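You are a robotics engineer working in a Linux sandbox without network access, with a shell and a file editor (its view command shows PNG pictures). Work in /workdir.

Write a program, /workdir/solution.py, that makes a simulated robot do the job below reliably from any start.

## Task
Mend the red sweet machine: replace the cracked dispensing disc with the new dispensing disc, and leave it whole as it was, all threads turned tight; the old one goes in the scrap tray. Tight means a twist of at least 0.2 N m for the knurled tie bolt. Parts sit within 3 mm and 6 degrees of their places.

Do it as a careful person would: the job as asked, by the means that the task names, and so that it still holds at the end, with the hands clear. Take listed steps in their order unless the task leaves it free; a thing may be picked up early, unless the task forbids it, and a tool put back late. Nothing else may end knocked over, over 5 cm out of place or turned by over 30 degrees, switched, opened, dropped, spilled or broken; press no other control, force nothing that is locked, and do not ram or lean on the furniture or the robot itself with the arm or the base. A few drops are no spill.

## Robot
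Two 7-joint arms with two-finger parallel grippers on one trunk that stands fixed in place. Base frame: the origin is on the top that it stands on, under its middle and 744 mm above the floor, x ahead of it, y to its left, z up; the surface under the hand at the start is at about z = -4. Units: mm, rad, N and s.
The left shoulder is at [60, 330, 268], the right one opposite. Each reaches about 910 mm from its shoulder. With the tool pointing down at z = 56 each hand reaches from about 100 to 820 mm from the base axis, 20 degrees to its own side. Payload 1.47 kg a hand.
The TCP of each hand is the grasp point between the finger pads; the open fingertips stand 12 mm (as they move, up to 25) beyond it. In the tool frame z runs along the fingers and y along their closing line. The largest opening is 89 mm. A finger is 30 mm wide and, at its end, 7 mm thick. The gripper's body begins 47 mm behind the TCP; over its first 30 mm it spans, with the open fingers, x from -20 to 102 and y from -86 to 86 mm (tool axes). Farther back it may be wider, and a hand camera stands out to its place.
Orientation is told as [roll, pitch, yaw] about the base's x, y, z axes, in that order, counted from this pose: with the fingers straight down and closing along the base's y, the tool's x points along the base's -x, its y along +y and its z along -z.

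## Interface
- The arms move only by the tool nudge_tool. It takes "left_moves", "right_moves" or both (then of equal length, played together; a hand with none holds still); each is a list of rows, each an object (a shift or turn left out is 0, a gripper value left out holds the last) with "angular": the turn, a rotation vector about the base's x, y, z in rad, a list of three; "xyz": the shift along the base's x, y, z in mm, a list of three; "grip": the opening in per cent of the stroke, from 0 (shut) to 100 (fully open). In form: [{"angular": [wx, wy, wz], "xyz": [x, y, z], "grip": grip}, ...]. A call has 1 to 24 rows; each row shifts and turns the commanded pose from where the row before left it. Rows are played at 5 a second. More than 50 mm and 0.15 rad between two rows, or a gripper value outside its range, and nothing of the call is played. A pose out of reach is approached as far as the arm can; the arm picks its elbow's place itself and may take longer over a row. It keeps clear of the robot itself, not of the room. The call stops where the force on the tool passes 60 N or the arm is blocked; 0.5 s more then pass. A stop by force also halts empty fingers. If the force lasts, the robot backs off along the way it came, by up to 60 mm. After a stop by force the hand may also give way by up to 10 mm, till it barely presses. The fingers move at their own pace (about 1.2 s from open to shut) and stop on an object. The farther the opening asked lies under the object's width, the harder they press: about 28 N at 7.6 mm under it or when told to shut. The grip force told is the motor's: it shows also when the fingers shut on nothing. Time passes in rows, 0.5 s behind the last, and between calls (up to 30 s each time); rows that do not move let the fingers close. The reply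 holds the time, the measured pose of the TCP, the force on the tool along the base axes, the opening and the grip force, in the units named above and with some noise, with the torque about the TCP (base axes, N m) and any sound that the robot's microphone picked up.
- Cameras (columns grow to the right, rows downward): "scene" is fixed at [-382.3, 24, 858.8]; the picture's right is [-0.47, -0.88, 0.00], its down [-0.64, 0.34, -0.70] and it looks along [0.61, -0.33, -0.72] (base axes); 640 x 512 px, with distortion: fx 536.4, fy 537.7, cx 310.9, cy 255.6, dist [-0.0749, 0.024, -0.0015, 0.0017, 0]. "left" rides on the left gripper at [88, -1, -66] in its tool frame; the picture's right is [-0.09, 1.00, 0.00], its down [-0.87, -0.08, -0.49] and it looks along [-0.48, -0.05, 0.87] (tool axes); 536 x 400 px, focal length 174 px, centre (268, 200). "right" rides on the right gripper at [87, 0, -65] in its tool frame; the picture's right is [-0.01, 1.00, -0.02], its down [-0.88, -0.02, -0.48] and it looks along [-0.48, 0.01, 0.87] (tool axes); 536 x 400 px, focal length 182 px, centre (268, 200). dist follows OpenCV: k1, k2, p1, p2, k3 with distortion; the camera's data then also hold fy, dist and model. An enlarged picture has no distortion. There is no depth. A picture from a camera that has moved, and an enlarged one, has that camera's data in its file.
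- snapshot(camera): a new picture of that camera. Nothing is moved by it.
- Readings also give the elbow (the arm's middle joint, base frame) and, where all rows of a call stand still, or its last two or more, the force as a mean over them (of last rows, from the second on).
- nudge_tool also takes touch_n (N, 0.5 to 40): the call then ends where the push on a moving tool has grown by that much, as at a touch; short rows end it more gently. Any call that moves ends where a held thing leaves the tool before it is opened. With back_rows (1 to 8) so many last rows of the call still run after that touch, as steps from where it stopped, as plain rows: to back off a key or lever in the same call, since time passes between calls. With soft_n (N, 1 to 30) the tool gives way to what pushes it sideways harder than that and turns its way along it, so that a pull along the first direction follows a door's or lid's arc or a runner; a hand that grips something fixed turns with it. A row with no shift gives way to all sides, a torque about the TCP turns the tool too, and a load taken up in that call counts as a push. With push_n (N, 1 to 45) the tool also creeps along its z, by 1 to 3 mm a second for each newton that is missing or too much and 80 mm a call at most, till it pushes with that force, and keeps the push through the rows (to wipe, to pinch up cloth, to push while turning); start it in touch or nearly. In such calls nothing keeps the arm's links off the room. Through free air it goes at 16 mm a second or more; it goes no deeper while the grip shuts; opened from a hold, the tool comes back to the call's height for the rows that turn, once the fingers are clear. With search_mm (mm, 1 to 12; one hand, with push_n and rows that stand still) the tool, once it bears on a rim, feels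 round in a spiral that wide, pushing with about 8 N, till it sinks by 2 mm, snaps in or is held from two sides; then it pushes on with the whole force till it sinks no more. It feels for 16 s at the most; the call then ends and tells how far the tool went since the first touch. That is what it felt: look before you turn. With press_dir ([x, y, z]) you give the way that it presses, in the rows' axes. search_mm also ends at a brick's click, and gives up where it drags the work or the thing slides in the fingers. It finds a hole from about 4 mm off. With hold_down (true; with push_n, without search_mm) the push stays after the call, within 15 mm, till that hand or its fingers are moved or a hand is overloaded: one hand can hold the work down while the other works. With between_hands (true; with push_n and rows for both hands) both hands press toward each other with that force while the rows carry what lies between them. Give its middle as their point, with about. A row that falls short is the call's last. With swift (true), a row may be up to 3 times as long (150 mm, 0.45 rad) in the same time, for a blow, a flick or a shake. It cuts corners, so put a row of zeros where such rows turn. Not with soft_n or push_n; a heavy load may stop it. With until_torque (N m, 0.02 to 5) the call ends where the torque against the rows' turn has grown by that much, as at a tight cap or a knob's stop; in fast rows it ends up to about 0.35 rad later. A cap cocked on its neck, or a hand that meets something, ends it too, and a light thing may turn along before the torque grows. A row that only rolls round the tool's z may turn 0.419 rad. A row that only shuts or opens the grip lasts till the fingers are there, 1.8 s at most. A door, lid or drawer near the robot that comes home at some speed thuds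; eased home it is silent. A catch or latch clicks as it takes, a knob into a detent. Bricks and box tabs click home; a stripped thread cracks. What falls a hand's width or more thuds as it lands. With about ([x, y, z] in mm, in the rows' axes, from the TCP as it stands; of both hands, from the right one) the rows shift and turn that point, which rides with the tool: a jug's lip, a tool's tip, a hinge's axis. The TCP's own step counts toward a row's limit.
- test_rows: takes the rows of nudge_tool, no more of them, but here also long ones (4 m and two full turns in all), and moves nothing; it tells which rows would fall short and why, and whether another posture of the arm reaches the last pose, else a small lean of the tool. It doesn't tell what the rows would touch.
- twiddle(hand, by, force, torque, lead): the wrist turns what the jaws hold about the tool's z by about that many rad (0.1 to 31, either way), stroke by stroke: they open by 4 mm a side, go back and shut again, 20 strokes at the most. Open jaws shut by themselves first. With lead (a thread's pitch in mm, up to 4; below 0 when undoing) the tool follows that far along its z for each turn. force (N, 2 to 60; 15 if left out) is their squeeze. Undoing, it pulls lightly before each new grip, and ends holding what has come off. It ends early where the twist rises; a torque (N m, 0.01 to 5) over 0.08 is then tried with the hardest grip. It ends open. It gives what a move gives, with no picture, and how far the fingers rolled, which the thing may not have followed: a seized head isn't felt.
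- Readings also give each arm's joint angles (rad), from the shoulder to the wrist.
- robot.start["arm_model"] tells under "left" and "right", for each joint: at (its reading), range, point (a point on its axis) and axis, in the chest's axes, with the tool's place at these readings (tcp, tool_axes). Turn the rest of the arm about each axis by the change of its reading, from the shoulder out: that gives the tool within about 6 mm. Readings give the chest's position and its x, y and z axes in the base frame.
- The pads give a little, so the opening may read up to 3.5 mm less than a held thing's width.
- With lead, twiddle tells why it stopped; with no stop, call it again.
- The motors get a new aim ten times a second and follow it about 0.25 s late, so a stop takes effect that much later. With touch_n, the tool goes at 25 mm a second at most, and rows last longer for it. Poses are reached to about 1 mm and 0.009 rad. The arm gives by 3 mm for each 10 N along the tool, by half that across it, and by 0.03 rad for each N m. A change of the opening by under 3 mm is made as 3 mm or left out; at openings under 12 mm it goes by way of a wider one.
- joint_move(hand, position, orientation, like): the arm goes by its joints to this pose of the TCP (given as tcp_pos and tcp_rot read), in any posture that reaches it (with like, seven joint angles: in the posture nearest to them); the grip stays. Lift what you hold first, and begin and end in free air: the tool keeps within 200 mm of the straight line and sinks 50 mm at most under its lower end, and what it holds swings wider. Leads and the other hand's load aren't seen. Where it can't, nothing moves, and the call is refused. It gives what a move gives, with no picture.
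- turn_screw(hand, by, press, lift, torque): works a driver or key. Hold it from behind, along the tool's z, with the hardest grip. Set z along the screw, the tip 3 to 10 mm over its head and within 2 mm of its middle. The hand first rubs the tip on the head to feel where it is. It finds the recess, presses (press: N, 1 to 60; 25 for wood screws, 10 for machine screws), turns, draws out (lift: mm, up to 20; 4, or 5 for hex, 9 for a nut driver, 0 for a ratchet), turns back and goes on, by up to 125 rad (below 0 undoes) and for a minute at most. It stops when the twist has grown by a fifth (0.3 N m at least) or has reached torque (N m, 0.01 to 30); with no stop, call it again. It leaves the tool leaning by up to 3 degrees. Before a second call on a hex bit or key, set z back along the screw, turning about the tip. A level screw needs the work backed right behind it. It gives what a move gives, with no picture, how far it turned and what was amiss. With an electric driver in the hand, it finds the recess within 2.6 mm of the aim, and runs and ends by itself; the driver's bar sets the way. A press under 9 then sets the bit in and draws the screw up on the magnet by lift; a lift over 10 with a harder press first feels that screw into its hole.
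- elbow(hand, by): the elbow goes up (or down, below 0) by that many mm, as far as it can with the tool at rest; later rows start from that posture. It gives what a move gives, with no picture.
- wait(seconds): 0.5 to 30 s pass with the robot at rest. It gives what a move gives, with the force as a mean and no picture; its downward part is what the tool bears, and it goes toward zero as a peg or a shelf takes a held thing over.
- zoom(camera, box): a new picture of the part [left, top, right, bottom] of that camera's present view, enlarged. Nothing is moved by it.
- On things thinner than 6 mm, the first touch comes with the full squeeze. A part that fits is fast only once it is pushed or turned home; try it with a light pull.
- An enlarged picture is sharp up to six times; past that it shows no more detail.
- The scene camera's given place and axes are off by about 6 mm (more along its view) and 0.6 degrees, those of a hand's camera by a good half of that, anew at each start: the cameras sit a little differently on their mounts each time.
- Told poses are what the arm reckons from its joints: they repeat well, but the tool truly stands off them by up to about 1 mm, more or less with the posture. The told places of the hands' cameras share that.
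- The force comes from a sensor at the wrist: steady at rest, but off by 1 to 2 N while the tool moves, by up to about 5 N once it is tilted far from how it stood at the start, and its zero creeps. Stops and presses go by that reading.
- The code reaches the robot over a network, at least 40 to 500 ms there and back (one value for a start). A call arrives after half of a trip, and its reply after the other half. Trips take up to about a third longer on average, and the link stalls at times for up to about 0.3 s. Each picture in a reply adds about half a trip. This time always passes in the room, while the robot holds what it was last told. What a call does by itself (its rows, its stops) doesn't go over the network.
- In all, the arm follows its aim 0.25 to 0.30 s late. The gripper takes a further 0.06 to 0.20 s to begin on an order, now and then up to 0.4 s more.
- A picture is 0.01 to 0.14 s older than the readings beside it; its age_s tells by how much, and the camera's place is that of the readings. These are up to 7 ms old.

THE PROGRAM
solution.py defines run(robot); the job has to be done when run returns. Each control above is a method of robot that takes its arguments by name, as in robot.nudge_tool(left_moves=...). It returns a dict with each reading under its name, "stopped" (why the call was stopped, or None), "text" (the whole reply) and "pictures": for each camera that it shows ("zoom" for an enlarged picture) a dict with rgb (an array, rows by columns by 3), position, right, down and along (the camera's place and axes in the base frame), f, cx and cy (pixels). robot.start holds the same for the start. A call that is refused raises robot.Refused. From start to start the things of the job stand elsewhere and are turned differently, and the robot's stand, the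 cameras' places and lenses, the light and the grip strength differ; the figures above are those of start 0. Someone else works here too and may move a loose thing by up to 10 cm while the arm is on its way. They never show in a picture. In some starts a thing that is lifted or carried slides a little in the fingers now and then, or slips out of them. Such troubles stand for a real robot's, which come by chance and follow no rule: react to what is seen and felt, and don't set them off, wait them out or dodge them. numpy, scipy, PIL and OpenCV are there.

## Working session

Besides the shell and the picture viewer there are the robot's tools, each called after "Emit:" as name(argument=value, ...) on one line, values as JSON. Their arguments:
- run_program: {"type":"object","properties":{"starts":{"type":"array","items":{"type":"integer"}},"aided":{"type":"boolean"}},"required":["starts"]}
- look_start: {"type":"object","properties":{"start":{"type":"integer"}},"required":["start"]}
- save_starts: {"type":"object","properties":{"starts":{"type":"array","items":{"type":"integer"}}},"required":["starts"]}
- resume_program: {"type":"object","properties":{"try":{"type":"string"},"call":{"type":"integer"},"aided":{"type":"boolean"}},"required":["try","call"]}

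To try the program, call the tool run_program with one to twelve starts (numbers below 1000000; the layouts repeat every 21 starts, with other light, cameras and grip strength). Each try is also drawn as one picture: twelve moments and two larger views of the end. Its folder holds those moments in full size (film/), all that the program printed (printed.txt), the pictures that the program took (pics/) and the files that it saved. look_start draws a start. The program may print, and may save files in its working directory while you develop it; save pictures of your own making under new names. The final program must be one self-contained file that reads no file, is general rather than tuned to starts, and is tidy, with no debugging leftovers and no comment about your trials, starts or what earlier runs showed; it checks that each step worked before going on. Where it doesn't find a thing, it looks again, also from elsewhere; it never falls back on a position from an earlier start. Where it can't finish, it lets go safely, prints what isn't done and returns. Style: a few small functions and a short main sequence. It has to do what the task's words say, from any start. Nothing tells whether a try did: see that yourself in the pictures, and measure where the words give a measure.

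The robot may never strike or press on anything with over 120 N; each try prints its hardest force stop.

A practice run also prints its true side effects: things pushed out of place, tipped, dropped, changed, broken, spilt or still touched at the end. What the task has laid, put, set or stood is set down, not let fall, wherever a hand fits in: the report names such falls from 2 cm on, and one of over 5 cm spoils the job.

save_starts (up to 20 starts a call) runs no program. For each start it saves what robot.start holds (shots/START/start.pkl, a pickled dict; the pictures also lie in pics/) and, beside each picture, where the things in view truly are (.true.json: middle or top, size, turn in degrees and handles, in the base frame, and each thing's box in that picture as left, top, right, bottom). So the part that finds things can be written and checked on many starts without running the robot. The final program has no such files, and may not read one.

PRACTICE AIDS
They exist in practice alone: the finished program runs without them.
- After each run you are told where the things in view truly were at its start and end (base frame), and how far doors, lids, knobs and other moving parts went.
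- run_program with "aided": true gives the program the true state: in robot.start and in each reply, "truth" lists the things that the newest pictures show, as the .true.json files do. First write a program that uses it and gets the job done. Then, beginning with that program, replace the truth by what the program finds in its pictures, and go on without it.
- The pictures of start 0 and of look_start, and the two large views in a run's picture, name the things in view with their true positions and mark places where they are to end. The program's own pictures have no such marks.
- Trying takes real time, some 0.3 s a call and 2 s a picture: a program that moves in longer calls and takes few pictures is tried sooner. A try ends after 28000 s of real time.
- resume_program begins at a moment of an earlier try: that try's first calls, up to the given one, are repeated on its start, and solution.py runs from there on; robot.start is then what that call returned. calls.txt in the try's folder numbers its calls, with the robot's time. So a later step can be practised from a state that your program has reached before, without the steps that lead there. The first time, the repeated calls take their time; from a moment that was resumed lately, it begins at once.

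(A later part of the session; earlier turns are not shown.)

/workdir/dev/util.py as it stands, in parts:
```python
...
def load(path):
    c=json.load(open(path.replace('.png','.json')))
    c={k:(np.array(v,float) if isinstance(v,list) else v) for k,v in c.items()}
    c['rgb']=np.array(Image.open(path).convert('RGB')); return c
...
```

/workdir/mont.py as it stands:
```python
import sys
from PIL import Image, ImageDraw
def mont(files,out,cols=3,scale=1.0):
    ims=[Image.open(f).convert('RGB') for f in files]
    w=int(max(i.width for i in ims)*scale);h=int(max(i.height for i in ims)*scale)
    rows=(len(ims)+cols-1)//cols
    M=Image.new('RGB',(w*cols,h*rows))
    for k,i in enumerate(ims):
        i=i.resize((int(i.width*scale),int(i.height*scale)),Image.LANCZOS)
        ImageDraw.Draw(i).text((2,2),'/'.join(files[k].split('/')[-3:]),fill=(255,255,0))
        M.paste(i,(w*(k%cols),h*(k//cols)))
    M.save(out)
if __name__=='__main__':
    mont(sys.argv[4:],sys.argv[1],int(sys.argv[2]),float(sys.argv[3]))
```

Emit:
run_program(starts=[42,43,44,45,46,47,48,49,50,51,52,53], aided=true)

```text
start 42: the program ran to its end; ended at 20 s after 12 calls; force stops 0; side effects: none; picture: runs/013_start42/film.png
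truly, at the start (base frame, mm): sweet machine body middle [177.0, -164.0, 50.0], turned -53.0 degrees; new dispensing disc middle [90.0, -470.0, 9.0], turned 84.0 degrees; brush plate middle [184.0, -159.0, 99.0], turned -53.0 degrees; globe collar middle [184.0, -159.0, 91.0], turned -53.0 degrees; sweet machine globe middle [184.0, -159.0, 137.0], turned -53.0 degrees; sweet machine lid middle [184.0, -159.0, 188.0], turned -53.0 degrees; knurled tie bolt middle [184.0, -159.0, 156.0], turned -53.0 degrees; cracked dispensing disc middle [184.0, -159.0, 88.0], turned -53.0 degrees; gum scrap top [273.0, -561.0, 0.0], turned -74.0 degrees; leaflet middle [461.0, -29.0, 139.0], turned -70.0 degrees; scrap tray middle [273.0, -561.0, 11.0], turned -74.0 degrees
truly, at the end (base frame, mm): sweet machine body middle [177.0, -164.0, 50.0], turned -53.0 degrees; new dispensing disc middle [90.0, -470.0, 9.0], turned 84.0 degrees; brush plate middle [184.0, -159.0, 99.0], turned -53.0 degrees; globe collar middle [184.0, -159.0, 91.0], turned -53.0 degrees; sweet machine globe middle [184.0, -159.0, 137.0], turned -53.0 degrees; sweet machine lid middle [184.0, -159.0, 188.0], turned -53.0 degrees; knurled tie bolt middle [184.0, -159.0, 156.0], turned -53.0 degrees; cracked dispensing disc middle [184.0, -159.0, 88.0], turned -53.0 degrees; gum scrap top [273.0, -561.0, 0.0], turned -74.0 degrees; leaflet middle [461.0, -29.0, 139.0], turned -70.0 degrees; scrap tray middle [273.0, -561.0, 11.0], turned -74.0 degrees
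19.4

start 43: the program ran to its end; ended at 22 s after 12 calls; force stops 0; side effects: none; picture: runs/013_start43/film.png
truly, at the start (base frame, mm): sweet machine body middle [440.0, -162.0, 54.0], turned 131.0 degrees; new dispensing disc middle [291.0, -65.0, 9.0], turned -139.0 degrees; brush plate middle [434.0, -168.0, 108.0], turned 131.0 degrees; globe collar middle [434.0, -168.0, 99.0], turned 131.0 degrees; sweet machine globe middle [434.0, -168.0, 150.0], turned 131.0 degrees; sweet machine lid middle [434.0, -168.0, 206.0], turned 131.0 degrees; knurled tie bolt middle [434.0, -168.0, 170.0], turned 131.0 degrees; cracked dispensing disc middle [434.0, -168.0, 96.0], turned 131.0 degrees; gum scrap top [139.0, 87.0, -2.0], turned 140.0 degrees
truly, at the end (base frame, mm): sweet machine body middle [440.0, -162.0, 54.0], turned 131.0 degrees; new dispensing disc middle [291.0, -65.0, 9.0], turned -139.0 degrees; brush plate middle [434.0, -168.0, 108.0], turned 131.0 degrees; globe collar middle [434.0, -168.0, 99.0], turned 131.0 degrees; sweet machine globe middle [434.0, -168.0, 150.0], turned 131.0 degrees; sweet machine lid middle [434.0, -168.0, 206.0], turned 131.0 degrees; knurled tie bolt middle [434.0, -168.0, 170.0], turned 131.0 degrees; cracked dispensing disc middle [434.0, -168.0, 96.0], turned 131.0 degrees; gum scrap top [139.0, 87.0, -2.0], turned 140.0 degrees
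21.7

start 44: the program ran to its end; ended at 20 s after 12 calls; force stops 0; side effects: none; picture: runs/013_start44/film.png
truly, at the start (base frame, mm): sweet machine body middle [420.0, -193.0, 55.0], turned 167.0 degrees; new dispensing disc middle [349.0, 72.0, 11.0], turned -166.0 degrees; brush plate middle [418.0, -202.0, 109.0], turned 167.0 degrees; globe collar middle [418.0, -202.0, 100.0], turned 167.0 degrees; sweet machine globe middle [418.0, -202.0, 151.0], turned 167.0 degrees; sweet machine lid middle [418.0, -202.0, 206.0], turned 167.0 degrees; knurled tie bolt middle [418.0, -202.0, 171.0], turned 167.0 degrees; cracked dispensing disc middle [418.0, -202.0, 97.0], turned 167.0 degrees; gum scrap top [95.0, 154.0, 1.0], turned 113.0 degrees; leaflet middle [313.0, -521.0, 124.0], turned 129.0 degrees
truly, at the end (base frame, mm): sweet machine body middle [420.0, -193.0, 55.0], turned 167.0 degrees; new dispensing disc middle [349.0, 72.0, 11.0], turned -166.0 degrees; brush plate middle [418.0, -202.0, 109.0], turned 167.0 degrees; globe collar middle [418.0, -202.0, 100.0], turned 167.0 degrees; sweet machine globe middle [418.0, -202.0, 151.0], turned 167.0 degrees; sweet machine lid middle [418.0, -202.0, 206.0], turned 167.0 degrees; knurled tie bolt middle [418.0, -202.0, 171.0], turned 167.0 degrees; cracked dispensing disc middle [418.0, -202.0, 97.0], turned 167.0 degrees; gum scrap top [95.0, 154.0, 1.0], turned 113.0 degrees; leaflet middle [313.0, -521.0, 124.0], turned 129.0 degrees
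19.9

start 45: the program ran to its end; ended at 18 s after 12 calls; force stops 0; side effects: none; picture: runs/013_start45/film.png
truly, at the start (base frame, mm): sweet machine body middle [179.0, 169.0, 53.0], turned -137.0 degrees; new dispensing disc middle [27.0, 115.0, 10.0], turned 85.0 degrees; brush plate middle [185.0, 163.0, 105.0], turned -137.0 degrees; globe collar middle [185.0, 163.0, 96.0], turned -137.0 degrees; sweet machine globe middle [185.0, 163.0, 146.0], turned -137.0 degrees; sweet machine lid middle [185.0, 163.0, 200.0], turned -137.0 degrees; knurled tie bolt middle [185.0, 163.0, 165.0], turned -137.0 degrees; cracked dispensing disc middle [185.0, 163.0, 94.0], turned -137.0 degrees; gum scrap top [256.0, -139.0, 0.0], turned -76.0 degrees; scrap tray middle [256.0, -139.0, 12.0], turned -76.0 degrees; leaflet middle [515.0, 524.0, 133.0], turned -89.0 degrees
truly, at the end (base frame, mm): sweet machine body middle [179.0, 169.0, 53.0], turned -137.0 degrees; new dispensing disc middle [27.0, 115.0, 10.0], turned 85.0 degrees; brush plate middle [185.0, 163.0, 105.0], turned -137.0 degrees; globe collar middle [185.0, 163.0, 96.0], turned -137.0 degrees; sweet machine globe middle [185.0, 163.0, 146.0], turned -137.0 degrees; sweet machine lid middle [185.0, 163.0, 200.0], turned -137.0 degrees; knurled tie bolt middle [185.0, 163.0, 165.0], turned -137.0 degrees; cracked dispensing disc middle [185.0, 163.0, 94.0], turned -137.0 degrees; gum scrap top [256.0, -139.0, 0.0], turned -76.0 degrees; scrap tray middle [256.0, -139.0, 12.0], turned -76.0 degrees; leaflet middle [515.0, 524.0, 133.0], turned -89.0 degrees
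18.3

start 46: the program ran to its end; ended at 21 s after 12 calls; force stops 0; side effects: none; picture: runs/013_start46/film.png
truly, at the start (base frame, mm): sweet machine body middle [142.0, 101.0, 50.0], turned -77.0 degrees; new dispensing disc middle [152.0, -156.0, 9.0], turned -51.0 degrees; brush plate middle [150.0, 103.0, 100.0], turned -77.0 degrees; globe collar middle [150.0, 103.0, 91.0], turned -77.0 degrees; sweet machine globe middle [150.0, 103.0, 139.0], turned -77.0 degrees; sweet machine lid middle [150.0, 103.0, 190.0], turned -77.0 degrees; knurled tie bolt middle [150.0, 103.0, 157.0], turned -77.0 degrees; cracked dispensing disc middle [150.0, 103.0, 89.0], turned -77.0 degrees; gum scrap top [302.0, -361.0, -1.0], turned -72.0 degrees; leaflet middle [463.0, 207.0, 139.0], turned -67.0 degrees
truly, at the end (base frame, mm): sweet machine body middle [142.0, 101.0, 50.0], turned -77.0 degrees; new dispensing disc middle [152.0, -156.0, 9.0], turned -51.0 degrees; brush plate middle [150.0, 103.0, 100.0], turned -77.0 degrees; globe collar middle [150.0, 103.0, 91.0], turned -77.0 degrees; sweet machine globe middle [150.0, 103.0, 139.0], turned -77.0 degrees; sweet machine lid middle [150.0, 103.0, 190.0], turned -77.0 degrees; knurled tie bolt middle [150.0, 103.0, 157.0], turned -77.0 degrees; cracked dispensing disc middle [150.0, 103.0, 89.0], turned -77.0 degrees; gum scrap top [302.0, -361.0, -1.0], turned -72.0 degrees; leaflet middle [463.0, 207.0, 139.0], turned -67.0 degrees
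20.7

start 47: the program ran to its end; ended at 19 s after 12 calls; force stops 0; side effects: none; picture: runs/013_start47/film.png
truly, at the start (base frame, mm): sweet machine body middle [155.0, 160.0, 49.0], turned -71.0 degrees; new dispensing disc middle [-36.0, 143.0, 9.0], turned -111.0 degrees; brush plate middle [162.0, 162.0, 98.0], turned -71.0 degrees; globe collar middle [162.0, 162.0, 90.0], turned -71.0 degrees; sweet machine globe middle [162.0, 162.0, 136.0], turned -71.0 degrees; sweet machine lid middle [162.0, 162.0, 187.0], turned -71.0 degrees; knurled tie bolt middle [162.0, 162.0, 155.0], turned -71.0 degrees; cracked dispensing disc middle [162.0, 162.0, 87.0], turned -71.0 degrees; gum scrap top [176.0, -129.0, -1.0], turned -72.0 degrees; leaflet middle [468.0, 421.0, 130.0], turned -93.0 degrees; scrap tray middle [176.0, -129.0, 10.0], turned -72.0 degrees
truly, at the end (base frame, mm): sweet machine body middle [155.0, 160.0, 49.0], turned -71.0 degrees; new dispensing disc middle [-36.0, 143.0, 9.0], turned -111.0 degrees; brush plate middle [162.0, 162.0, 98.0], turned -71.0 degrees; globe collar middle [162.0, 162.0, 90.0], turned -71.0 degrees; sweet machine globe middle [162.0, 162.0, 136.0], turned -71.0 degrees; sweet machine lid middle [162.0, 162.0, 187.0], turned -71.0 degrees; knurled tie bolt middle [162.0, 162.0, 155.0], turned -71.0 degrees; cracked dispensing disc middle [162.0, 162.0, 87.0], turned -71.0 degrees; gum scrap top [176.0, -129.0, -1.0], turned -72.0 degrees; leaflet middle [468.0, 421.0, 130.0], turned -93.0 degrees; scrap tray middle [176.0, -129.0, 10.0], turned -72.0 degrees
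18.5

start 48: the program ran to its end; ended at 20 s after 12 calls; force stops 0; side effects: none; picture: runs/013_start48/film.png
truly, at the start (base frame, mm): sweet machine body middle [588.0, 271.0, 45.0], turned 152.0 degrees; new dispensing disc middle [378.0, 247.0, 4.0], turned -49.0 degrees; brush plate middle [584.0, 264.0, 96.0], turned 152.0 degrees; globe collar middle [584.0, 264.0, 87.0], turned 152.0 degrees; sweet machine globe middle [584.0, 264.0, 135.0], turned 152.0 degrees; sweet machine lid middle [584.0, 264.0, 187.0], turned 152.0 degrees; knurled tie bolt middle [584.0, 264.0, 153.0], turned 152.0 degrees; cracked dispensing disc middle [584.0, 264.0, 84.0], turned 152.0 degrees; gum scrap top [186.0, 91.0, -6.0], turned -167.0 degrees; bolt stand middle [186.0, 296.0, 23.0], turned 65.0 degrees
truly, at the end (base frame, mm): sweet machine body middle [588.0, 271.0, 45.0], turned 152.0 degrees; new dispensing disc middle [378.0, 247.0, 4.0], turned -49.0 degrees; brush plate middle [584.0, 264.0, 96.0], turned 152.0 degrees; globe collar middle [584.0, 264.0, 87.0], turned 152.0 degrees; sweet machine globe middle [584.0, 264.0, 135.0], turned 152.0 degrees; sweet machine lid middle [584.0, 264.0, 187.0], turned 152.0 degrees; knurled tie bolt middle [584.0, 264.0, 153.0], turned 152.0 degrees; cracked dispensing disc middle [584.0, 264.0, 84.0], turned 152.0 degrees; gum scrap top [186.0, 91.0, -6.0], turned -167.0 degrees; bolt stand middle [186.0, 296.0, 23.0], turned 65.0 degrees
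19.8

start 49: the program ran to its end; ended at 19 s after 12 calls; force stops 0; side effects: none; picture: runs/013_start49/film.png
truly, at the start (base frame, mm): sweet machine body middle [210.0, 186.0, 56.0], turned -114.0 degrees; new dispensing disc middle [108.0, -6.0, 14.0], turned -109.0 degrees; brush plate middle [217.0, 182.0, 109.0], turned -114.0 degrees; globe collar middle [217.0, 182.0, 100.0], turned -114.0 degrees; sweet machine globe middle [217.0, 182.0, 150.0], turned -114.0 degrees; sweet machine lid middle [217.0, 182.0, 204.0], turned -114.0 degrees; knurled tie bolt middle [217.0, 182.0, 169.0], turned -114.0 degrees; cracked dispensing disc middle [217.0, 182.0, 97.0], turned -114.0 degrees; gum scrap top [217.0, -116.0, 3.0], turned -112.0 degrees; leaflet middle [498.0, 432.0, 142.0], turned -106.0 degrees
truly, at the end (base frame, mm): sweet machine body middle [210.0, 186.0, 56.0], turned -114.0 degrees; new dispensing disc middle [108.0, -6.0, 14.0], turned -109.0 degrees; brush plate middle [217.0, 182.0, 109.0], turned -114.0 degrees; globe collar middle [217.0, 182.0, 100.0], turned -114.0 degrees; sweet machine globe middle [217.0, 182.0, 150.0], turned -114.0 degrees; sweet machine lid middle [217.0, 182.0, 204.0], turned -114.0 degrees; knurled tie bolt middle [217.0, 182.0, 169.0], turned -114.0 degrees; cracked dispensing disc middle [217.0, 182.0, 97.0], turned -114.0 degrees; gum scrap top [217.0, -116.0, 3.0], turned -112.0 degrees; leaflet middle [498.0, 432.0, 142.0], turned -106.0 degrees
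18.8

start 50: the program ran to its end; ended at 20 s after 12 calls; force stops 0; side effects: none; picture: runs/013_start50/film.png
truly, at the start (base frame, mm): sweet machine body middle [193.0, -176.0, 51.0], turned 72.0 degrees; new dispensing disc middle [205.0, 8.0, 7.0], turned 57.0 degrees; brush plate middle [185.0, -173.0, 105.0], turned 72.0 degrees; globe collar middle [185.0, -173.0, 95.0], turned 72.0 degrees; sweet machine globe middle [185.0, -173.0, 146.0], turned 72.0 degrees; sweet machine lid middle [185.0, -173.0, 202.0], turned 72.0 degrees; knurled tie bolt middle [185.0, -173.0, 166.0], turned 72.0 degrees; cracked dispensing disc middle [185.0, -173.0, 93.0], turned 72.0 degrees; gum scrap top [87.0, 161.0, -3.0], turned 96.0 degrees; bolt stand middle [274.0, 219.0, 23.0], turned 108.0 degrees
truly, at the end (base frame, mm): sweet machine body middle [193.0, -176.0, 51.0], turned 72.0 degrees; new dispensing disc middle [205.0, 8.0, 7.0], turned 57.0 degrees; brush plate middle [185.0, -173.0, 105.0], turned 72.0 degrees; globe collar middle [185.0, -173.0, 95.0], turned 72.0 degrees; sweet machine globe middle [185.0, -173.0, 146.0], turned 72.0 degrees; sweet machine lid middle [185.0, -173.0, 202.0], turned 72.0 degrees; knurled tie bolt middle [185.0, -173.0, 166.0], turned 72.0 degrees; cracked dispensing disc middle [185.0, -173.0, 93.0], turned 72.0 degrees; gum scrap top [87.0, 161.0, -3.0], turned 96.0 degrees; bolt stand middle [274.0, 219.0, 23.0], turned 108.0 degrees
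19.8

start 51: the program ran to its end; ended at 21 s after 12 calls; force stops 0; side effects: none; picture: runs/013_start51/film.png
truly, at the start (base frame, mm): sweet machine body middle [472.0, 49.0, 52.0], turned 31.0 degrees; new dispensing disc middle [527.0, 387.0, 9.0], turned 62.0 degrees; brush plate middle [468.0, 57.0, 106.0], turned 31.0 degrees; globe collar middle [468.0, 57.0, 96.0], turned 31.0 degrees; sweet machine globe middle [468.0, 57.0, 147.0], turned 31.0 degrees; sweet machine lid middle [468.0, 57.0, 202.0], turned 31.0 degrees; knurled tie bolt middle [468.0, 57.0, 166.0], turned 31.0 degrees; cracked dispensing disc middle [468.0, 57.0, 94.0], turned 31.0 degrees; gum scrap top [391.0, 531.0, -2.0], turned 101.0 degrees; leaflet middle [218.0, 23.0, 136.0], turned 78.0 degrees
truly, at the end (base frame, mm): sweet machine body middle [472.0, 49.0, 52.0], turned 31.0 degrees; new dispensing disc middle [527.0, 387.0, 9.0], turned 62.0 degrees; brush plate middle [468.0, 57.0, 106.0], turned 31.0 degrees; globe collar middle [468.0, 57.0, 96.0], turned 31.0 degrees; sweet machine globe middle [468.0, 57.0, 147.0], turned 31.0 degrees; sweet machine lid middle [468.0, 57.0, 202.0], turned 31.0 degrees; knurled tie bolt middle [468.0, 57.0, 166.0], turned 31.0 degrees; cracked dispensing disc middle [468.0, 57.0, 94.0], turned 31.0 degrees; gum scrap top [391.0, 531.0, -2.0], turned 101.0 degrees; leaflet middle [218.0, 23.0, 136.0], turned 78.0 degrees
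20.8

start 52: the program ran to its end; ended at 20 s after 12 calls; force stops 0; side effects: none; picture: runs/013_start52/film.png
truly, at the start (base frame, mm): sweet machine body middle [311.0, -73.0, 48.0], turned 44.0 degrees; new dispensing disc middle [308.0, 145.0, 5.0], turned -172.0 degrees; brush plate middle [305.0, -67.0, 100.0], turned 44.0 degrees; globe collar middle [305.0, -67.0, 91.0], turned 44.0 degrees; sweet machine globe middle [305.0, -67.0, 140.0], turned 44.0 degrees; sweet machine lid middle [305.0, -67.0, 194.0], turned 44.0 degrees; knurled tie bolt middle [305.0, -67.0, 159.0], turned 44.0 degrees; cracked dispensing disc middle [305.0, -67.0, 88.0], turned 44.0 degrees; gum scrap top [116.0, 107.0, -5.0], turned 120.0 degrees; bolt stand middle [219.0, 213.0, 20.0], turned 129.0 degrees
truly, at the end (base frame, mm): sweet machine body middle [311.0, -73.0, 48.0], turned 44.0 degrees; new dispensing disc middle [308.0, 145.0, 5.0], turned -172.0 degrees; brush plate middle [305.0, -67.0, 100.0], turned 44.0 degrees; globe collar middle [305.0, -67.0, 91.0], turned 44.0 degrees; sweet machine globe middle [305.0, -67.0, 140.0], turned 44.0 degrees; sweet machine lid middle [305.0, -67.0, 194.0], turned 44.0 degrees; knurled tie bolt middle [305.0, -67.0, 159.0], turned 44.0 degrees; cracked dispensing disc middle [305.0, -67.0, 88.0], turned 44.0 degrees; gum scrap top [116.0, 107.0, -5.0], turned 120.0 degrees; bolt stand middle [219.0, 213.0, 20.0], turned 129.0 degrees
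19.5

start 53: the program ran to its end; ended at 24 s after 12 calls; force stops 0; side effects: none; picture: runs/013_start53/film.png
truly, at the start (base frame, mm): sweet machine body middle [201.0, 67.0, 55.0], turned -29.0 degrees; new dispensing disc middle [-13.0, 197.0, 12.0], turned 134.0 degrees; brush plate middle [205.0, 74.0, 109.0], turned -29.0 degrees; globe collar middle [205.0, 74.0, 99.0], turned -29.0 degrees; sweet machine globe middle [205.0, 74.0, 150.0], turned -29.0 degrees; sweet machine lid middle [205.0, 74.0, 205.0], turned -29.0 degrees; knurled tie bolt middle [205.0, 74.0, 169.0], turned -29.0 degrees; gum scrap top [224.0, -208.0, 1.0], turned -103.0 degrees; leaflet middle [469.0, 357.0, 136.0], turned -77.0 degrees
truly, at the end (base frame, mm): sweet machine body middle [201.0, 67.0, 55.0], turned -29.0 degrees; new dispensing disc middle [-13.0, 197.0, 12.0], turned 134.0 degrees; brush plate middle [205.0, 74.0, 109.0], turned -29.0 degrees; globe collar middle [205.0, 74.0, 99.0], turned -29.0 degrees; sweet machine globe middle [205.0, 74.0, 150.0], turned -29.0 degrees; sweet machine lid middle [205.0, 74.0, 205.0], turned -29.0 degrees; knurled tie bolt middle [205.0, 74.0, 169.0], turned -29.0 degrees; gum scrap top [224.0, -208.0, 1.0], turned -103.0 degrees; leaflet middle [469.0, 357.0, 136.0], turned -77.0 degrees
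23.3
```

Emit:
run_program(starts=[54,55,56,57,58,59,60,61,62], aided=true)

```text
start 54: the program ran to its end; ended at 20 s after 12 calls; force stops 0; side effects: none; picture: runs/014_start54/film.png
truly, at the start (base frame, mm): sweet machine body middle [474.0, -196.0, 55.0], turned -13.0 degrees; new dispensing disc middle [643.0, -360.0, 11.0], turned -13.0 degrees; brush plate middle [476.0, -187.0, 109.0], turned -13.0 degrees; globe collar middle [476.0, -187.0, 100.0], turned -13.0 degrees; sweet machine globe middle [476.0, -187.0, 151.0], turned -13.0 degrees; sweet machine lid middle [476.0, -187.0, 207.0], turned -13.0 degrees; knurled tie bolt middle [476.0, -187.0, 171.0], turned -13.0 degrees; cracked dispensing disc middle [476.0, -187.0, 97.0], turned -13.0 degrees; gum scrap top [882.0, -245.0, 0.0], turned -12.0 degrees; leaflet middle [429.0, 101.0, 136.0], turned -6.0 degrees
truly, at the end (base frame, mm): sweet machine body middle [474.0, -196.0, 55.0], turned -13.0 degrees; new dispensing disc middle [643.0, -360.0, 11.0], turned -13.0 degrees; brush plate middle [476.0, -187.0, 109.0], turned -13.0 degrees; globe collar middle [476.0, -187.0, 100.0], turned -13.0 degrees; sweet machine globe middle [476.0, -187.0, 151.0], turned -13.0 degrees; sweet machine lid middle [476.0, -187.0, 207.0], turned -13.0 degrees; knurled tie bolt middle [476.0, -187.0, 171.0], turned -13.0 degrees; cracked dispensing disc middle [476.0, -187.0, 97.0], turned -13.0 degrees; gum scrap top [882.0, -245.0, 0.0], turned -12.0 degrees; leaflet middle [429.0, 101.0, 136.0], turned -6.0 degrees
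19.4

start 55: the program ran to its end; ended at 21 s after 12 calls; force stops 0; side effects: none; picture: runs/014_start55/film.png
truly, at the start (base frame, mm): sweet machine body middle [181.0, -147.0, 49.0], turned -174.0 degrees; new dispensing disc middle [-35.0, -231.0, 6.0], turned 15.0 degrees; brush plate middle [182.0, -156.0, 102.0], turned -174.0 degrees; globe collar middle [182.0, -156.0, 92.0], turned -174.0 degrees; sweet machine globe middle [182.0, -156.0, 142.0], turned -174.0 degrees; sweet machine lid middle [182.0, -156.0, 197.0], turned -174.0 degrees; knurled tie bolt middle [182.0, -156.0, 161.0], turned -174.0 degrees; cracked dispensing disc middle [182.0, -156.0, 90.0], turned -174.0 degrees; gum scrap top [227.0, -381.0, -5.0], turned -86.0 degrees
truly, at the end (base frame, mm): sweet machine body middle [181.0, -147.0, 49.0], turned -174.0 degrees; new dispensing disc middle [-35.0, -231.0, 6.0], turned 15.0 degrees; brush plate middle [182.0, -156.0, 102.0], turned -174.0 degrees; globe collar middle [182.0, -156.0, 92.0], turned -174.0 degrees; sweet machine globe middle [182.0, -156.0, 142.0], turned -174.0 degrees; sweet machine lid middle [182.0, -156.0, 197.0], turned -174.0 degrees; knurled tie bolt middle [182.0, -156.0, 161.0], turned -174.0 degrees; cracked dispensing disc middle [182.0, -156.0, 90.0], turned -174.0 degrees; gum scrap top [227.0, -381.0, -5.0], turned -86.0 degrees
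20.9

start 56: the program ran to its end; ended at 24 s after 12 calls; force stops 0; side effects: none; picture: runs/014_start56/film.png
truly, at the start (base frame, mm): sweet machine body middle [617.0, -235.0, 54.0], turned 7.0 degrees; new dispensing disc middle [722.0, -409.0, 9.0], turned -75.0 degrees; brush plate middle [615.0, -227.0, 109.0], turned 7.0 degrees; globe collar middle [615.0, -227.0, 99.0], turned 7.0 degrees; sweet machine globe middle [615.0, -227.0, 151.0], turned 7.0 degrees; sweet machine lid middle [615.0, -227.0, 207.0], turned 7.0 degrees; knurled tie bolt middle [615.0, -227.0, 171.0], turned 7.0 degrees; cracked dispensing disc middle [615.0, -227.0, 96.0], turned 7.0 degrees; gum scrap top [869.0, -231.0, -2.0], turned -16.0 degrees; leaflet middle [352.0, 84.0, 127.0], turned -3.0 degrees
truly, at the end (base frame, mm): sweet machine body middle [617.0, -235.0, 54.0], turned 7.0 degrees; new dispensing disc middle [722.0, -409.0, 9.0], turned -75.0 degrees; brush plate middle [615.0, -227.0, 109.0], turned 7.0 degrees; globe collar middle [615.0, -227.0, 99.0], turned 7.0 degrees; sweet machine globe middle [615.0, -227.0, 151.0], turned 7.0 degrees; sweet machine lid middle [615.0, -227.0, 207.0], turned 7.0 degrees; knurled tie bolt middle [615.0, -227.0, 171.0], turned 7.0 degrees; cracked dispensing disc middle [615.0, -227.0, 96.0], turned 7.0 degrees; gum scrap top [869.0, -231.0, -2.0], turned -16.0 degrees; leaflet middle [352.0, 84.0, 127.0], turned -3.0 degrees
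23.4

start 57: the program ran to its end; ended at 25 s after 12 calls; force stops 0; side effects: none; picture: runs/014_start57/film.png
truly, at the start (base frame, mm): sweet machine body middle [424.0, -326.0, 46.0], turned 15.0 degrees; new dispensing disc middle [458.0, -61.0, 4.0], turned 16.0 degrees; brush plate middle [422.0, -318.0, 98.0], turned 15.0 degrees; globe collar middle [422.0, -318.0, 89.0], turned 15.0 degrees; sweet machine globe middle [422.0, -318.0, 138.0], turned 15.0 degrees; sweet machine lid middle [422.0, -318.0, 191.0], turned 15.0 degrees; knurled tie bolt middle [422.0, -318.0, 157.0], turned 15.0 degrees; cracked dispensing disc middle [422.0, -318.0, 87.0], turned 15.0 degrees; gum scrap top [351.0, 75.0, -5.0], turned 82.0 degrees
truly, at the end (base frame, mm): sweet machine body middle [424.0, -326.0, 46.0], turned 15.0 degrees; new dispensing disc middle [458.0, -61.0, 4.0], turned 16.0 degrees; brush plate middle [422.0, -318.0, 98.0], turned 15.0 degrees; globe collar middle [422.0, -318.0, 89.0], turned 15.0 degrees; sweet machine globe middle [422.0, -318.0, 138.0], turned 15.0 degrees; sweet machine lid middle [422.0, -318.0, 191.0], turned 15.0 degrees; knurled tie bolt middle [422.0, -318.0, 157.0], turned 15.0 degrees; cracked dispensing disc middle [422.0, -318.0, 87.0], turned 15.0 degrees; gum scrap top [351.0, 75.0, -5.0], turned 82.0 degrees
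24.2

start 58: the program ran to its end; ended at 22 s after 12 calls; force stops 0; side effects: none; picture: runs/014_start58/film.png
truly, at the start (base frame, mm): sweet machine body middle [157.0, -112.0, 49.0], turned -164.0 degrees; new dispensing disc middle [132.0, -443.0, 7.0], turned 117.0 degrees; brush plate middle [160.0, -120.0, 101.0], turned -164.0 degrees; globe collar middle [160.0, -120.0, 92.0], turned -164.0 degrees; sweet machine globe middle [160.0, -120.0, 141.0], turned -164.0 degrees; sweet machine lid middle [160.0, -120.0, 195.0], turned -164.0 degrees; knurled tie bolt middle [160.0, -120.0, 160.0], turned -164.0 degrees; cracked dispensing disc middle [160.0, -120.0, 90.0], turned -164.0 degrees; gum scrap top [235.0, -595.0, -3.0], turned -85.0 degrees; leaflet middle [467.0, -66.0, 128.0], turned -75.0 degrees
truly, at the end (base frame, mm): sweet machine body middle [157.0, -112.0, 49.0], turned -164.0 degrees; new dispensing disc middle [132.0, -443.0, 7.0], turned 117.0 degrees; brush plate middle [160.0, -120.0, 101.0], turned -164.0 degrees; globe collar middle [160.0, -120.0, 92.0], turned -164.0 degrees; sweet machine globe middle [160.0, -120.0, 141.0], turned -164.0 degrees; sweet machine lid middle [160.0, -120.0, 195.0], turned -164.0 degrees; knurled tie bolt middle [160.0, -120.0, 160.0], turned -164.0 degrees; cracked dispensing disc middle [160.0, -120.0, 90.0], turned -164.0 degrees; gum scrap top [235.0, -595.0, -3.0], turned -85.0 degrees; leaflet middle [467.0, -66.0, 128.0], turned -75.0 degrees
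21.1

start 59: the program ran to its end; ended at 19 s after 12 calls; force stops 0; side effects: none; picture: runs/014_start59/film.png
truly, at the start (base frame, mm): sweet machine body middle [121.0, -116.0, 45.0], turned 94.0 degrees; new dispensing disc middle [319.0, -41.0, 4.0], turned -55.0 degrees; brush plate middle [113.0, -116.0, 96.0], turned 94.0 degrees; globe collar middle [113.0, -116.0, 87.0], turned 94.0 degrees; sweet machine globe middle [113.0, -116.0, 135.0], turned 94.0 degrees; sweet machine lid middle [113.0, -116.0, 187.0], turned 94.0 degrees; knurled tie bolt middle [113.0, -116.0, 153.0], turned 94.0 degrees; cracked dispensing disc middle [113.0, -116.0, 85.0], turned 94.0 degrees; gum scrap top [307.0, 216.0, -6.0], turned 37.0 degrees; bolt stand middle [506.0, 62.0, 23.0], turned 99.0 degrees
truly, at the end (base frame, mm): sweet machine body middle [121.0, -116.0, 45.0], turned 94.0 degrees; new dispensing disc middle [319.0, -41.0, 4.0], turned -55.0 degrees; brush plate middle [113.0, -116.0, 96.0], turned 94.0 degrees; globe collar middle [113.0, -116.0, 87.0], turned 94.0 degrees; sweet machine globe middle [113.0, -116.0, 135.0], turned 94.0 degrees; sweet machine lid middle [113.0, -116.0, 187.0], turned 94.0 degrees; knurled tie bolt middle [113.0, -116.0, 153.0], turned 94.0 degrees; cracked dispensing disc middle [113.0, -116.0, 85.0], turned 94.0 degrees; gum scrap top [307.0, 216.0, -6.0], turned 37.0 degrees; bolt stand middle [506.0, 62.0, 23.0], turned 99.0 degrees
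18.9

start 60: the program ran to its end; ended at 24 s after 12 calls; force stops 0; side effects: pressed on yard wall with the arm or base; picture: runs/014_start60/film.png
truly, at the start (base frame, mm): sweet machine body middle [475.0, -179.0, 49.0], turned -27.0 degrees; new dispensing disc middle [630.0, -341.0, 8.0], turned 105.0 degrees; brush plate middle [478.0, -172.0, 100.0], turned -27.0 degrees; globe collar middle [478.0, -172.0, 91.0], turned -27.0 degrees; sweet machine globe middle [478.0, -172.0, 139.0], turned -27.0 degrees; sweet machine lid middle [478.0, -172.0, 191.0], turned -27.0 degrees; knurled tie bolt middle [478.0, -172.0, 157.0], turned -27.0 degrees; cracked dispensing disc middle [478.0, -172.0, 89.0], turned -27.0 degrees; gum scrap top [663.0, -179.0, -1.0], turned -101.0 degrees; leaflet middle [353.0, 91.0, 125.0], turned -20.0 degrees
truly, at the end (base frame, mm): sweet machine body middle [475.0, -179.0, 49.0], turned -27.0 degrees; new dispensing disc middle [630.0, -341.0, 8.0], turned 105.0 degrees; brush plate middle [478.0, -172.0, 100.0], turned -27.0 degrees; globe collar middle [478.0, -172.0, 91.0], turned -27.0 degrees; sweet machine globe middle [478.0, -172.0, 139.0], turned -27.0 degrees; sweet machine lid middle [478.0, -172.0, 191.0], turned -27.0 degrees; knurled tie bolt middle [478.0, -172.0, 157.0], turned -27.0 degrees; cracked dispensing disc middle [478.0, -172.0, 89.0], turned -27.0 degrees; gum scrap top [663.0, -179.0, -1.0], turned -101.0 degrees; leaflet middle [353.0, 91.0, 125.0], turned -20.0 degrees
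left stopped (left hand): the arm was blocked (upper arm on something outside); the commanded pose is now the measured one
23.1

start 61: the program ran to its end; ended at 19 s after 12 calls; force stops 0; side effects: none; picture: runs/014_start61/film.png
truly, at the start (base frame, mm): sweet machine body middle [28.0, -169.0, 48.0], turned -138.0 degrees; new dispensing disc middle [-83.0, -407.0, 6.0], turned 111.0 degrees; brush plate middle [33.0, -175.0, 98.0], turned -138.0 degrees; globe collar middle [33.0, -175.0, 89.0], turned -138.0 degrees; sweet machine globe middle [33.0, -175.0, 137.0], turned -138.0 degrees; sweet machine lid middle [33.0, -175.0, 190.0], turned -138.0 degrees; knurled tie bolt middle [33.0, -175.0, 156.0], turned -138.0 degrees; cracked dispensing disc middle [33.0, -175.0, 87.0], turned -138.0 degrees; gum scrap top [130.0, -609.0, -4.0], turned -72.0 degrees; leaflet middle [325.0, -18.0, 126.0], turned -91.0 degrees
truly, at the end (base frame, mm): sweet machine body middle [28.0, -169.0, 48.0], turned -138.0 degrees; new dispensing disc middle [-83.0, -407.0, 6.0], turned 111.0 degrees; brush plate middle [33.0, -175.0, 98.0], turned -138.0 degrees; globe collar middle [33.0, -175.0, 89.0], turned -138.0 degrees; sweet machine globe middle [33.0, -175.0, 137.0], turned -138.0 degrees; sweet machine lid middle [33.0, -175.0, 190.0], turned -138.0 degrees; knurled tie bolt middle [33.0, -175.0, 156.0], turned -138.0 degrees; cracked dispensing disc middle [33.0, -175.0, 87.0], turned -138.0 degrees; gum scrap top [130.0, -609.0, -4.0], turned -72.0 degrees; leaflet middle [325.0, -18.0, 126.0], turned -91.0 degrees
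18.9

start 62: the program ran to its end; ended at 21 s after 12 calls; force stops 0; side effects: none; picture: runs/014_start62/film.png
truly, at the start (base frame, mm): sweet machine body middle [421.0, -130.0, 45.0], turned 108.0 degrees; new dispensing disc middle [401.0, 27.0, 4.0], turned -138.0 degrees; brush plate middle [413.0, -133.0, 96.0], turned 108.0 degrees; globe collar middle [413.0, -133.0, 87.0], turned 108.0 degrees; sweet machine globe middle [413.0, -133.0, 135.0], turned 108.0 degrees; sweet machine lid middle [413.0, -133.0, 187.0], turned 108.0 degrees; knurled tie bolt middle [413.0, -133.0, 154.0], turned 108.0 degrees; cracked dispensing disc middle [413.0, -133.0, 85.0], turned 108.0 degrees; gum scrap top [262.0, 149.0, -6.0], turned 88.0 degrees; bolt stand middle [518.0, 227.0, 24.0], turned 142.0 degrees; scrap tray middle [262.0, 149.0, 5.0], turned 88.0 degrees
truly, at the end (base frame, mm): sweet machine body middle [421.0, -130.0, 45.0], turned 108.0 degrees; new dispensing disc middle [401.0, 27.0, 4.0], turned -138.0 degrees; brush plate middle [413.0, -133.0, 96.0], turned 108.0 degrees; globe collar middle [413.0, -133.0, 87.0], turned 108.0 degrees; sweet machine globe middle [413.0, -133.0, 135.0], turned 108.0 degrees; sweet machine lid middle [413.0, -133.0, 187.0], turned 108.0 degrees; knurled tie bolt middle [413.0, -133.0, 154.0], turned 108.0 degrees; cracked dispensing disc middle [413.0, -133.0, 85.0], turned 108.0 degrees; gum scrap top [262.0, 149.0, -6.0], turned 88.0 degrees; bolt stand middle [518.0, 227.0, 24.0], turned 142.0 degrees; scrap tray middle [262.0, 149.0, 5.0], turned 88.0 degrees
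20.9
```

```bash
cd /workdir; ls runs/013_start42 runs/013_start42/pics; python3 mont.py /tmp/m.png 3 1 runs/013_start42/pics/*.png
```

```text
runs/013_start42:
calls.txt
film
film.png
pics
printed.txt
solution.py
survey.pkl

runs/013_start42/pics:
000_left.json
000_left.png
000_right.json
000_right.png
000_scene.json
000_scene.png
003_left.json
003_left.png
005_left.json
005_left.png
008_left.json
008_left.png
010_right.json
010_right.png
013_right.json
013_right.png
015_right.json
015_right.png
```

View /tmp/m.png

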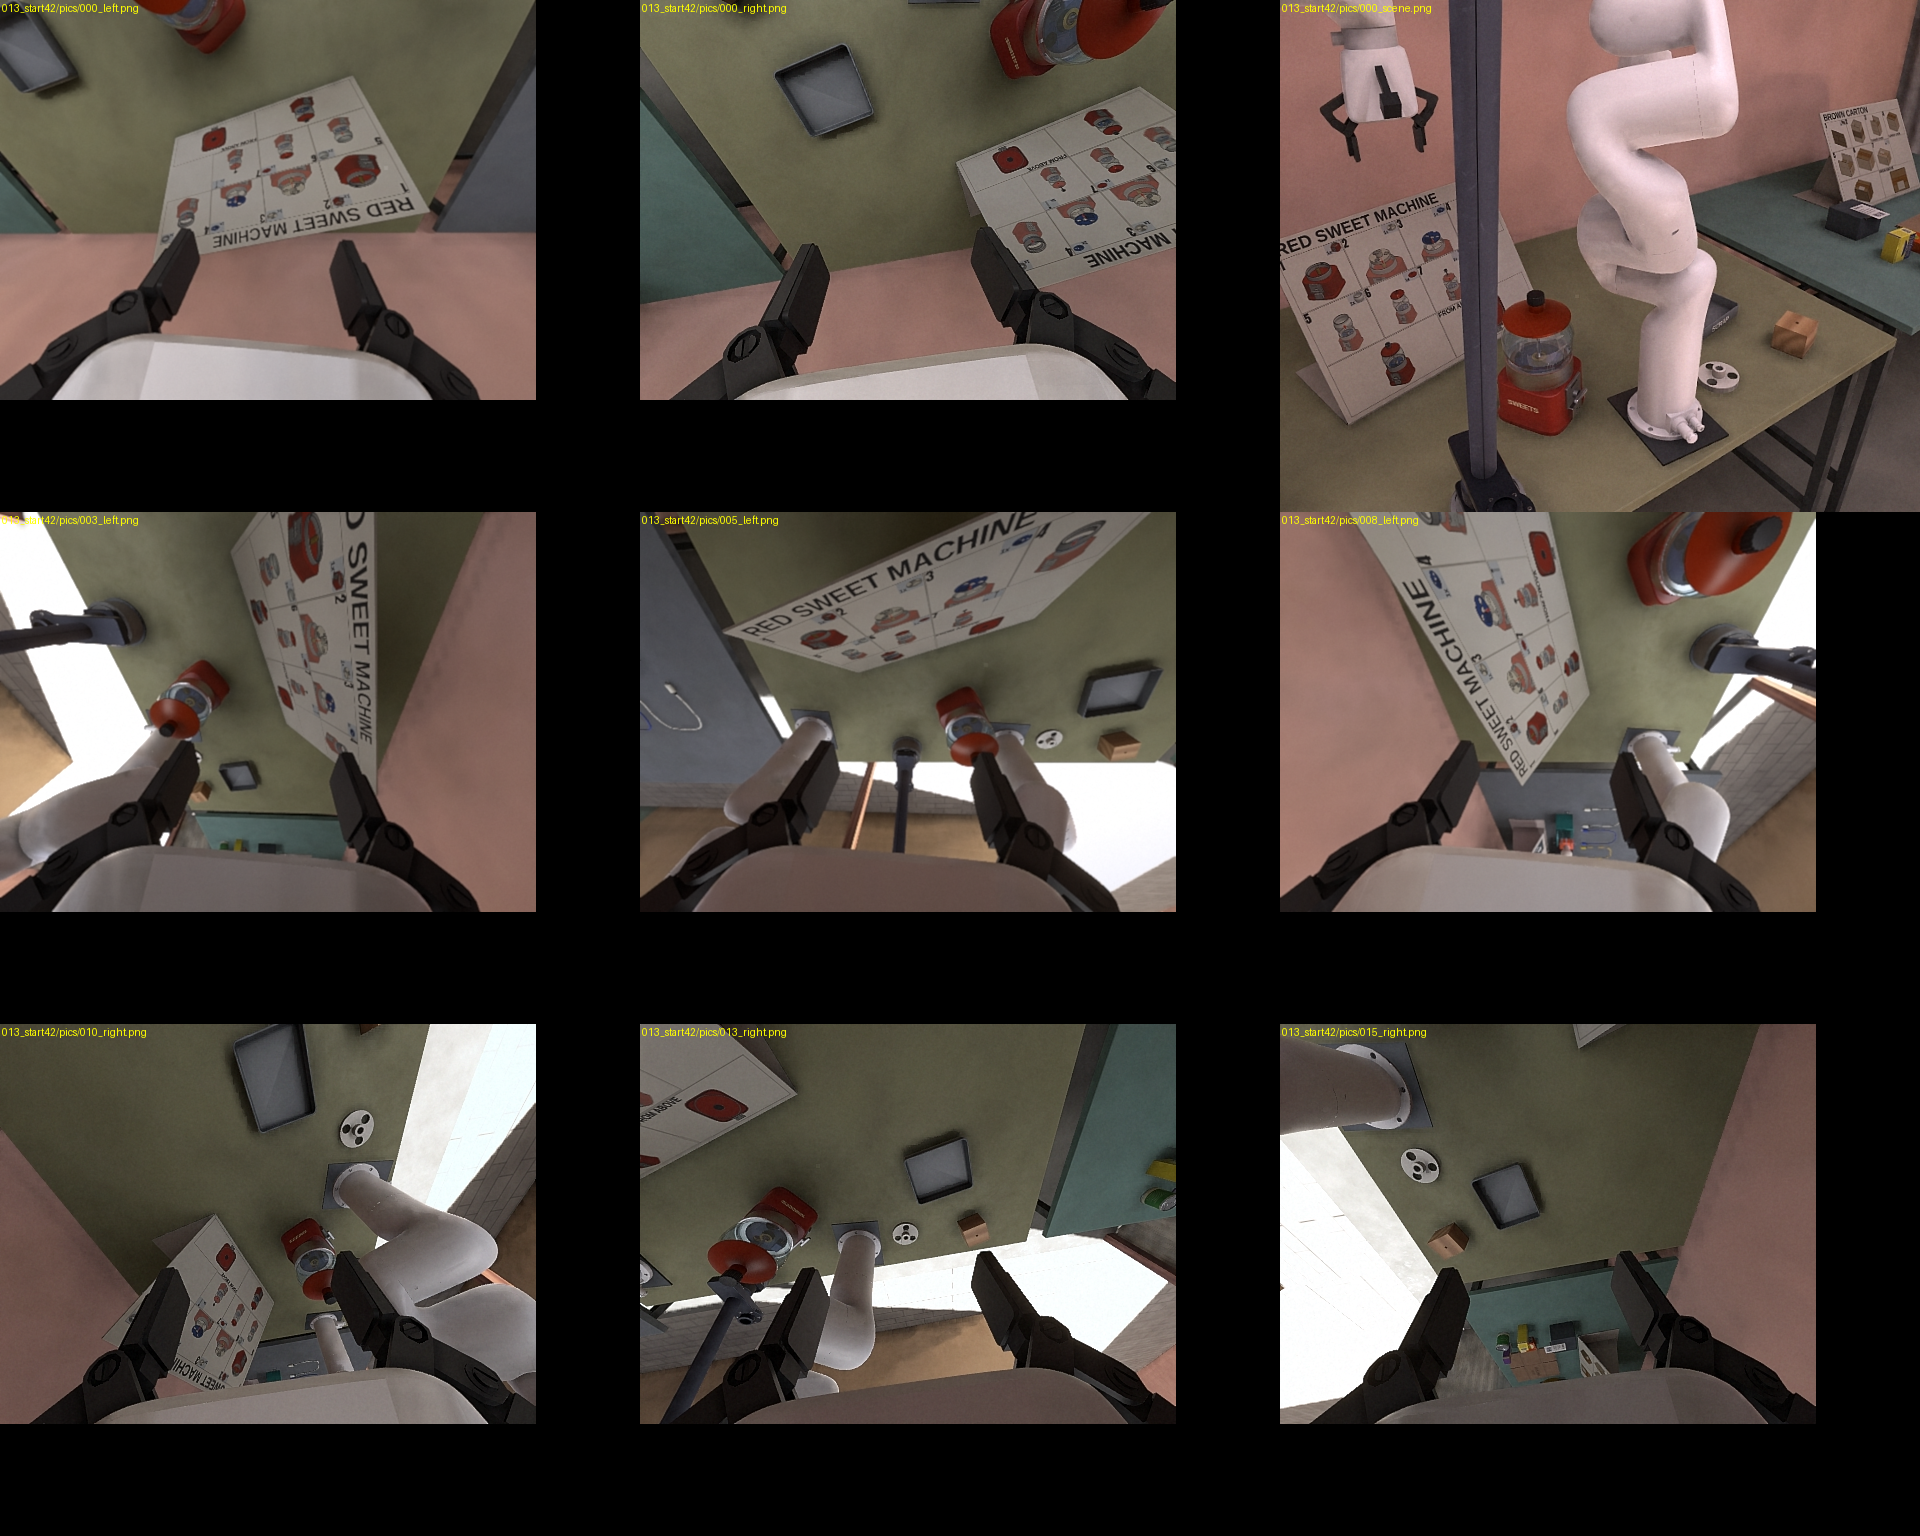

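```bash
cd /workdir; cat > /tmp/a.py <<'E'
import pickle,glob,numpy as np
np.set_printoptions(suppress=True,precision=2,linewidth=220)
for f in sorted(glob.glob('runs/01[34]*/survey.pkl')):
    L=pickle.load(open(f,'rb'))
    d=[np.abs(np.array([l[s+'_joint angles'] for l in L])-L[0][s+'_joint angles'])[:,:6].max() for s in('left','right')]
    print(f[14:16],np.round(d,2),np.diff([l['t'] for l in L]))
    if '60' in f:
        for l in L: print(np.array(l['left_joint angles']),l['left_tcp_pos'],l['left_tcp_rot'],l['left_elbow'],l.get('stopped'))
E
python3 /tmp/a.py; python3 mont.py /tmp/m.png 3 .8 runs/014_start60/film/0[036]*.png
```

```text
42 [1.88 0.09] [5.3 3.1 2.9 2.7 2.7 2.7]
43 [1.97 0.11] [5.4 3.4 3.8 3.  3.1 3. ]
44 [2.05 0.12] [5.4 3.1 3.3 2.7 2.7 2.7]
45 [1.9  0.16] [5.  3.1 2.1 2.7 2.7 2.7]
46 [2.   0.06] [4.4 3.8 3.  3.1 3.2 3.2]
47 [2.15 0.07] [5.  3.2 2.4 2.7 2.6 2.6]
48 [1.83 0.12] [5.  3.2 2.7 2.9 3.  3. ]
49 [2.17 0.08] [5.1 3.3 2.4 2.7 2.6 2.7]
50 [2.09 0.1 ] [5.2 3.3 3.  2.8 2.7 2.8]
51 [1.97 0.1 ] [5.1 3.6 2.6 3.1 3.2 3.2]
52 [2.15 0.09] [5.1 3.3 2.8 2.8 2.6 2.9]
53 [2.24 0.06] [5.  4.3 3.3 3.6 3.6 3.5]
54 [1.86 0.08] [5.3 3.  2.9 2.7 2.7 2.8]
55 [2.09 0.06] [5.5 3.1 3.5 3.  2.9 2.9]
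56 [1.91 0.09] [5.6 3.7 3.7 3.4 3.5 3.5]
57 [2.02 0.1 ] [5.6 3.8 3.9 3.8 3.6 3.5]
58 [1.98 0.09] [5.2 3.6 3.4 3.  3.  2.9]
59 [1.98 0.08] [5.3 3.2 2.6 2.6 2.6 2.6]
60 [2.03 0.11] [5.2 3.7 4.2 3.4 3.4 3.2]
[ 0.75 -0.29  0.07  1.87  0.02  1.57 -2.33] [317.5, 45.3, 393.3] [0.002, -0.001, -0.002] [31.9, 351.0, 564.0] None
[-1.12 -1.2   0.8   1.76  0.96  2.18  1.48] [317.5, 45.4, 393.4] [-0.001, -0.005, -1.573] [-19.0, 80.0, 408.9] None
[ 0.77 -0.29  0.05  1.87  0.02  1.57  0.82] [317.6, 45.4, 392.8] [0.0, 0.0, 3.14] [33.0, 352.0, 563.9] None
[-0.4   0.89  2.1   1.76 -0.8   2.13  0.11] [303.8, 47.9, 360.2] [-0.066, -0.283, 1.614] [270.9, 371.1, 474.0] None
[-0.41  0.88  2.1   1.76 -0.8   2.13  0.11] [304.1, 47.9, 360.3] [-0.068, -0.281, 1.614] [270.9, 371.1, 474.0] None
[-0.41  0.88  2.1   1.76 -0.8   2.13  0.11] [304.1, 47.9, 360.3] [-0.068, -0.281, 1.614] [270.9, 371.1, 474.0] None
[-0.41  0.88  2.1   1.76 -0.8   2.13  0.11] [304.1, 47.9, 360.3] [-0.068, -0.283, 1.614] [270.9, 371.1, 474.0] None
61 [1.97 0.1 ] [5.3 3.  2.8 2.6 2.6 2.6]
62 [1.94 0.06] [5.3 3.2 3.4 2.9 3.1 3. ]
```

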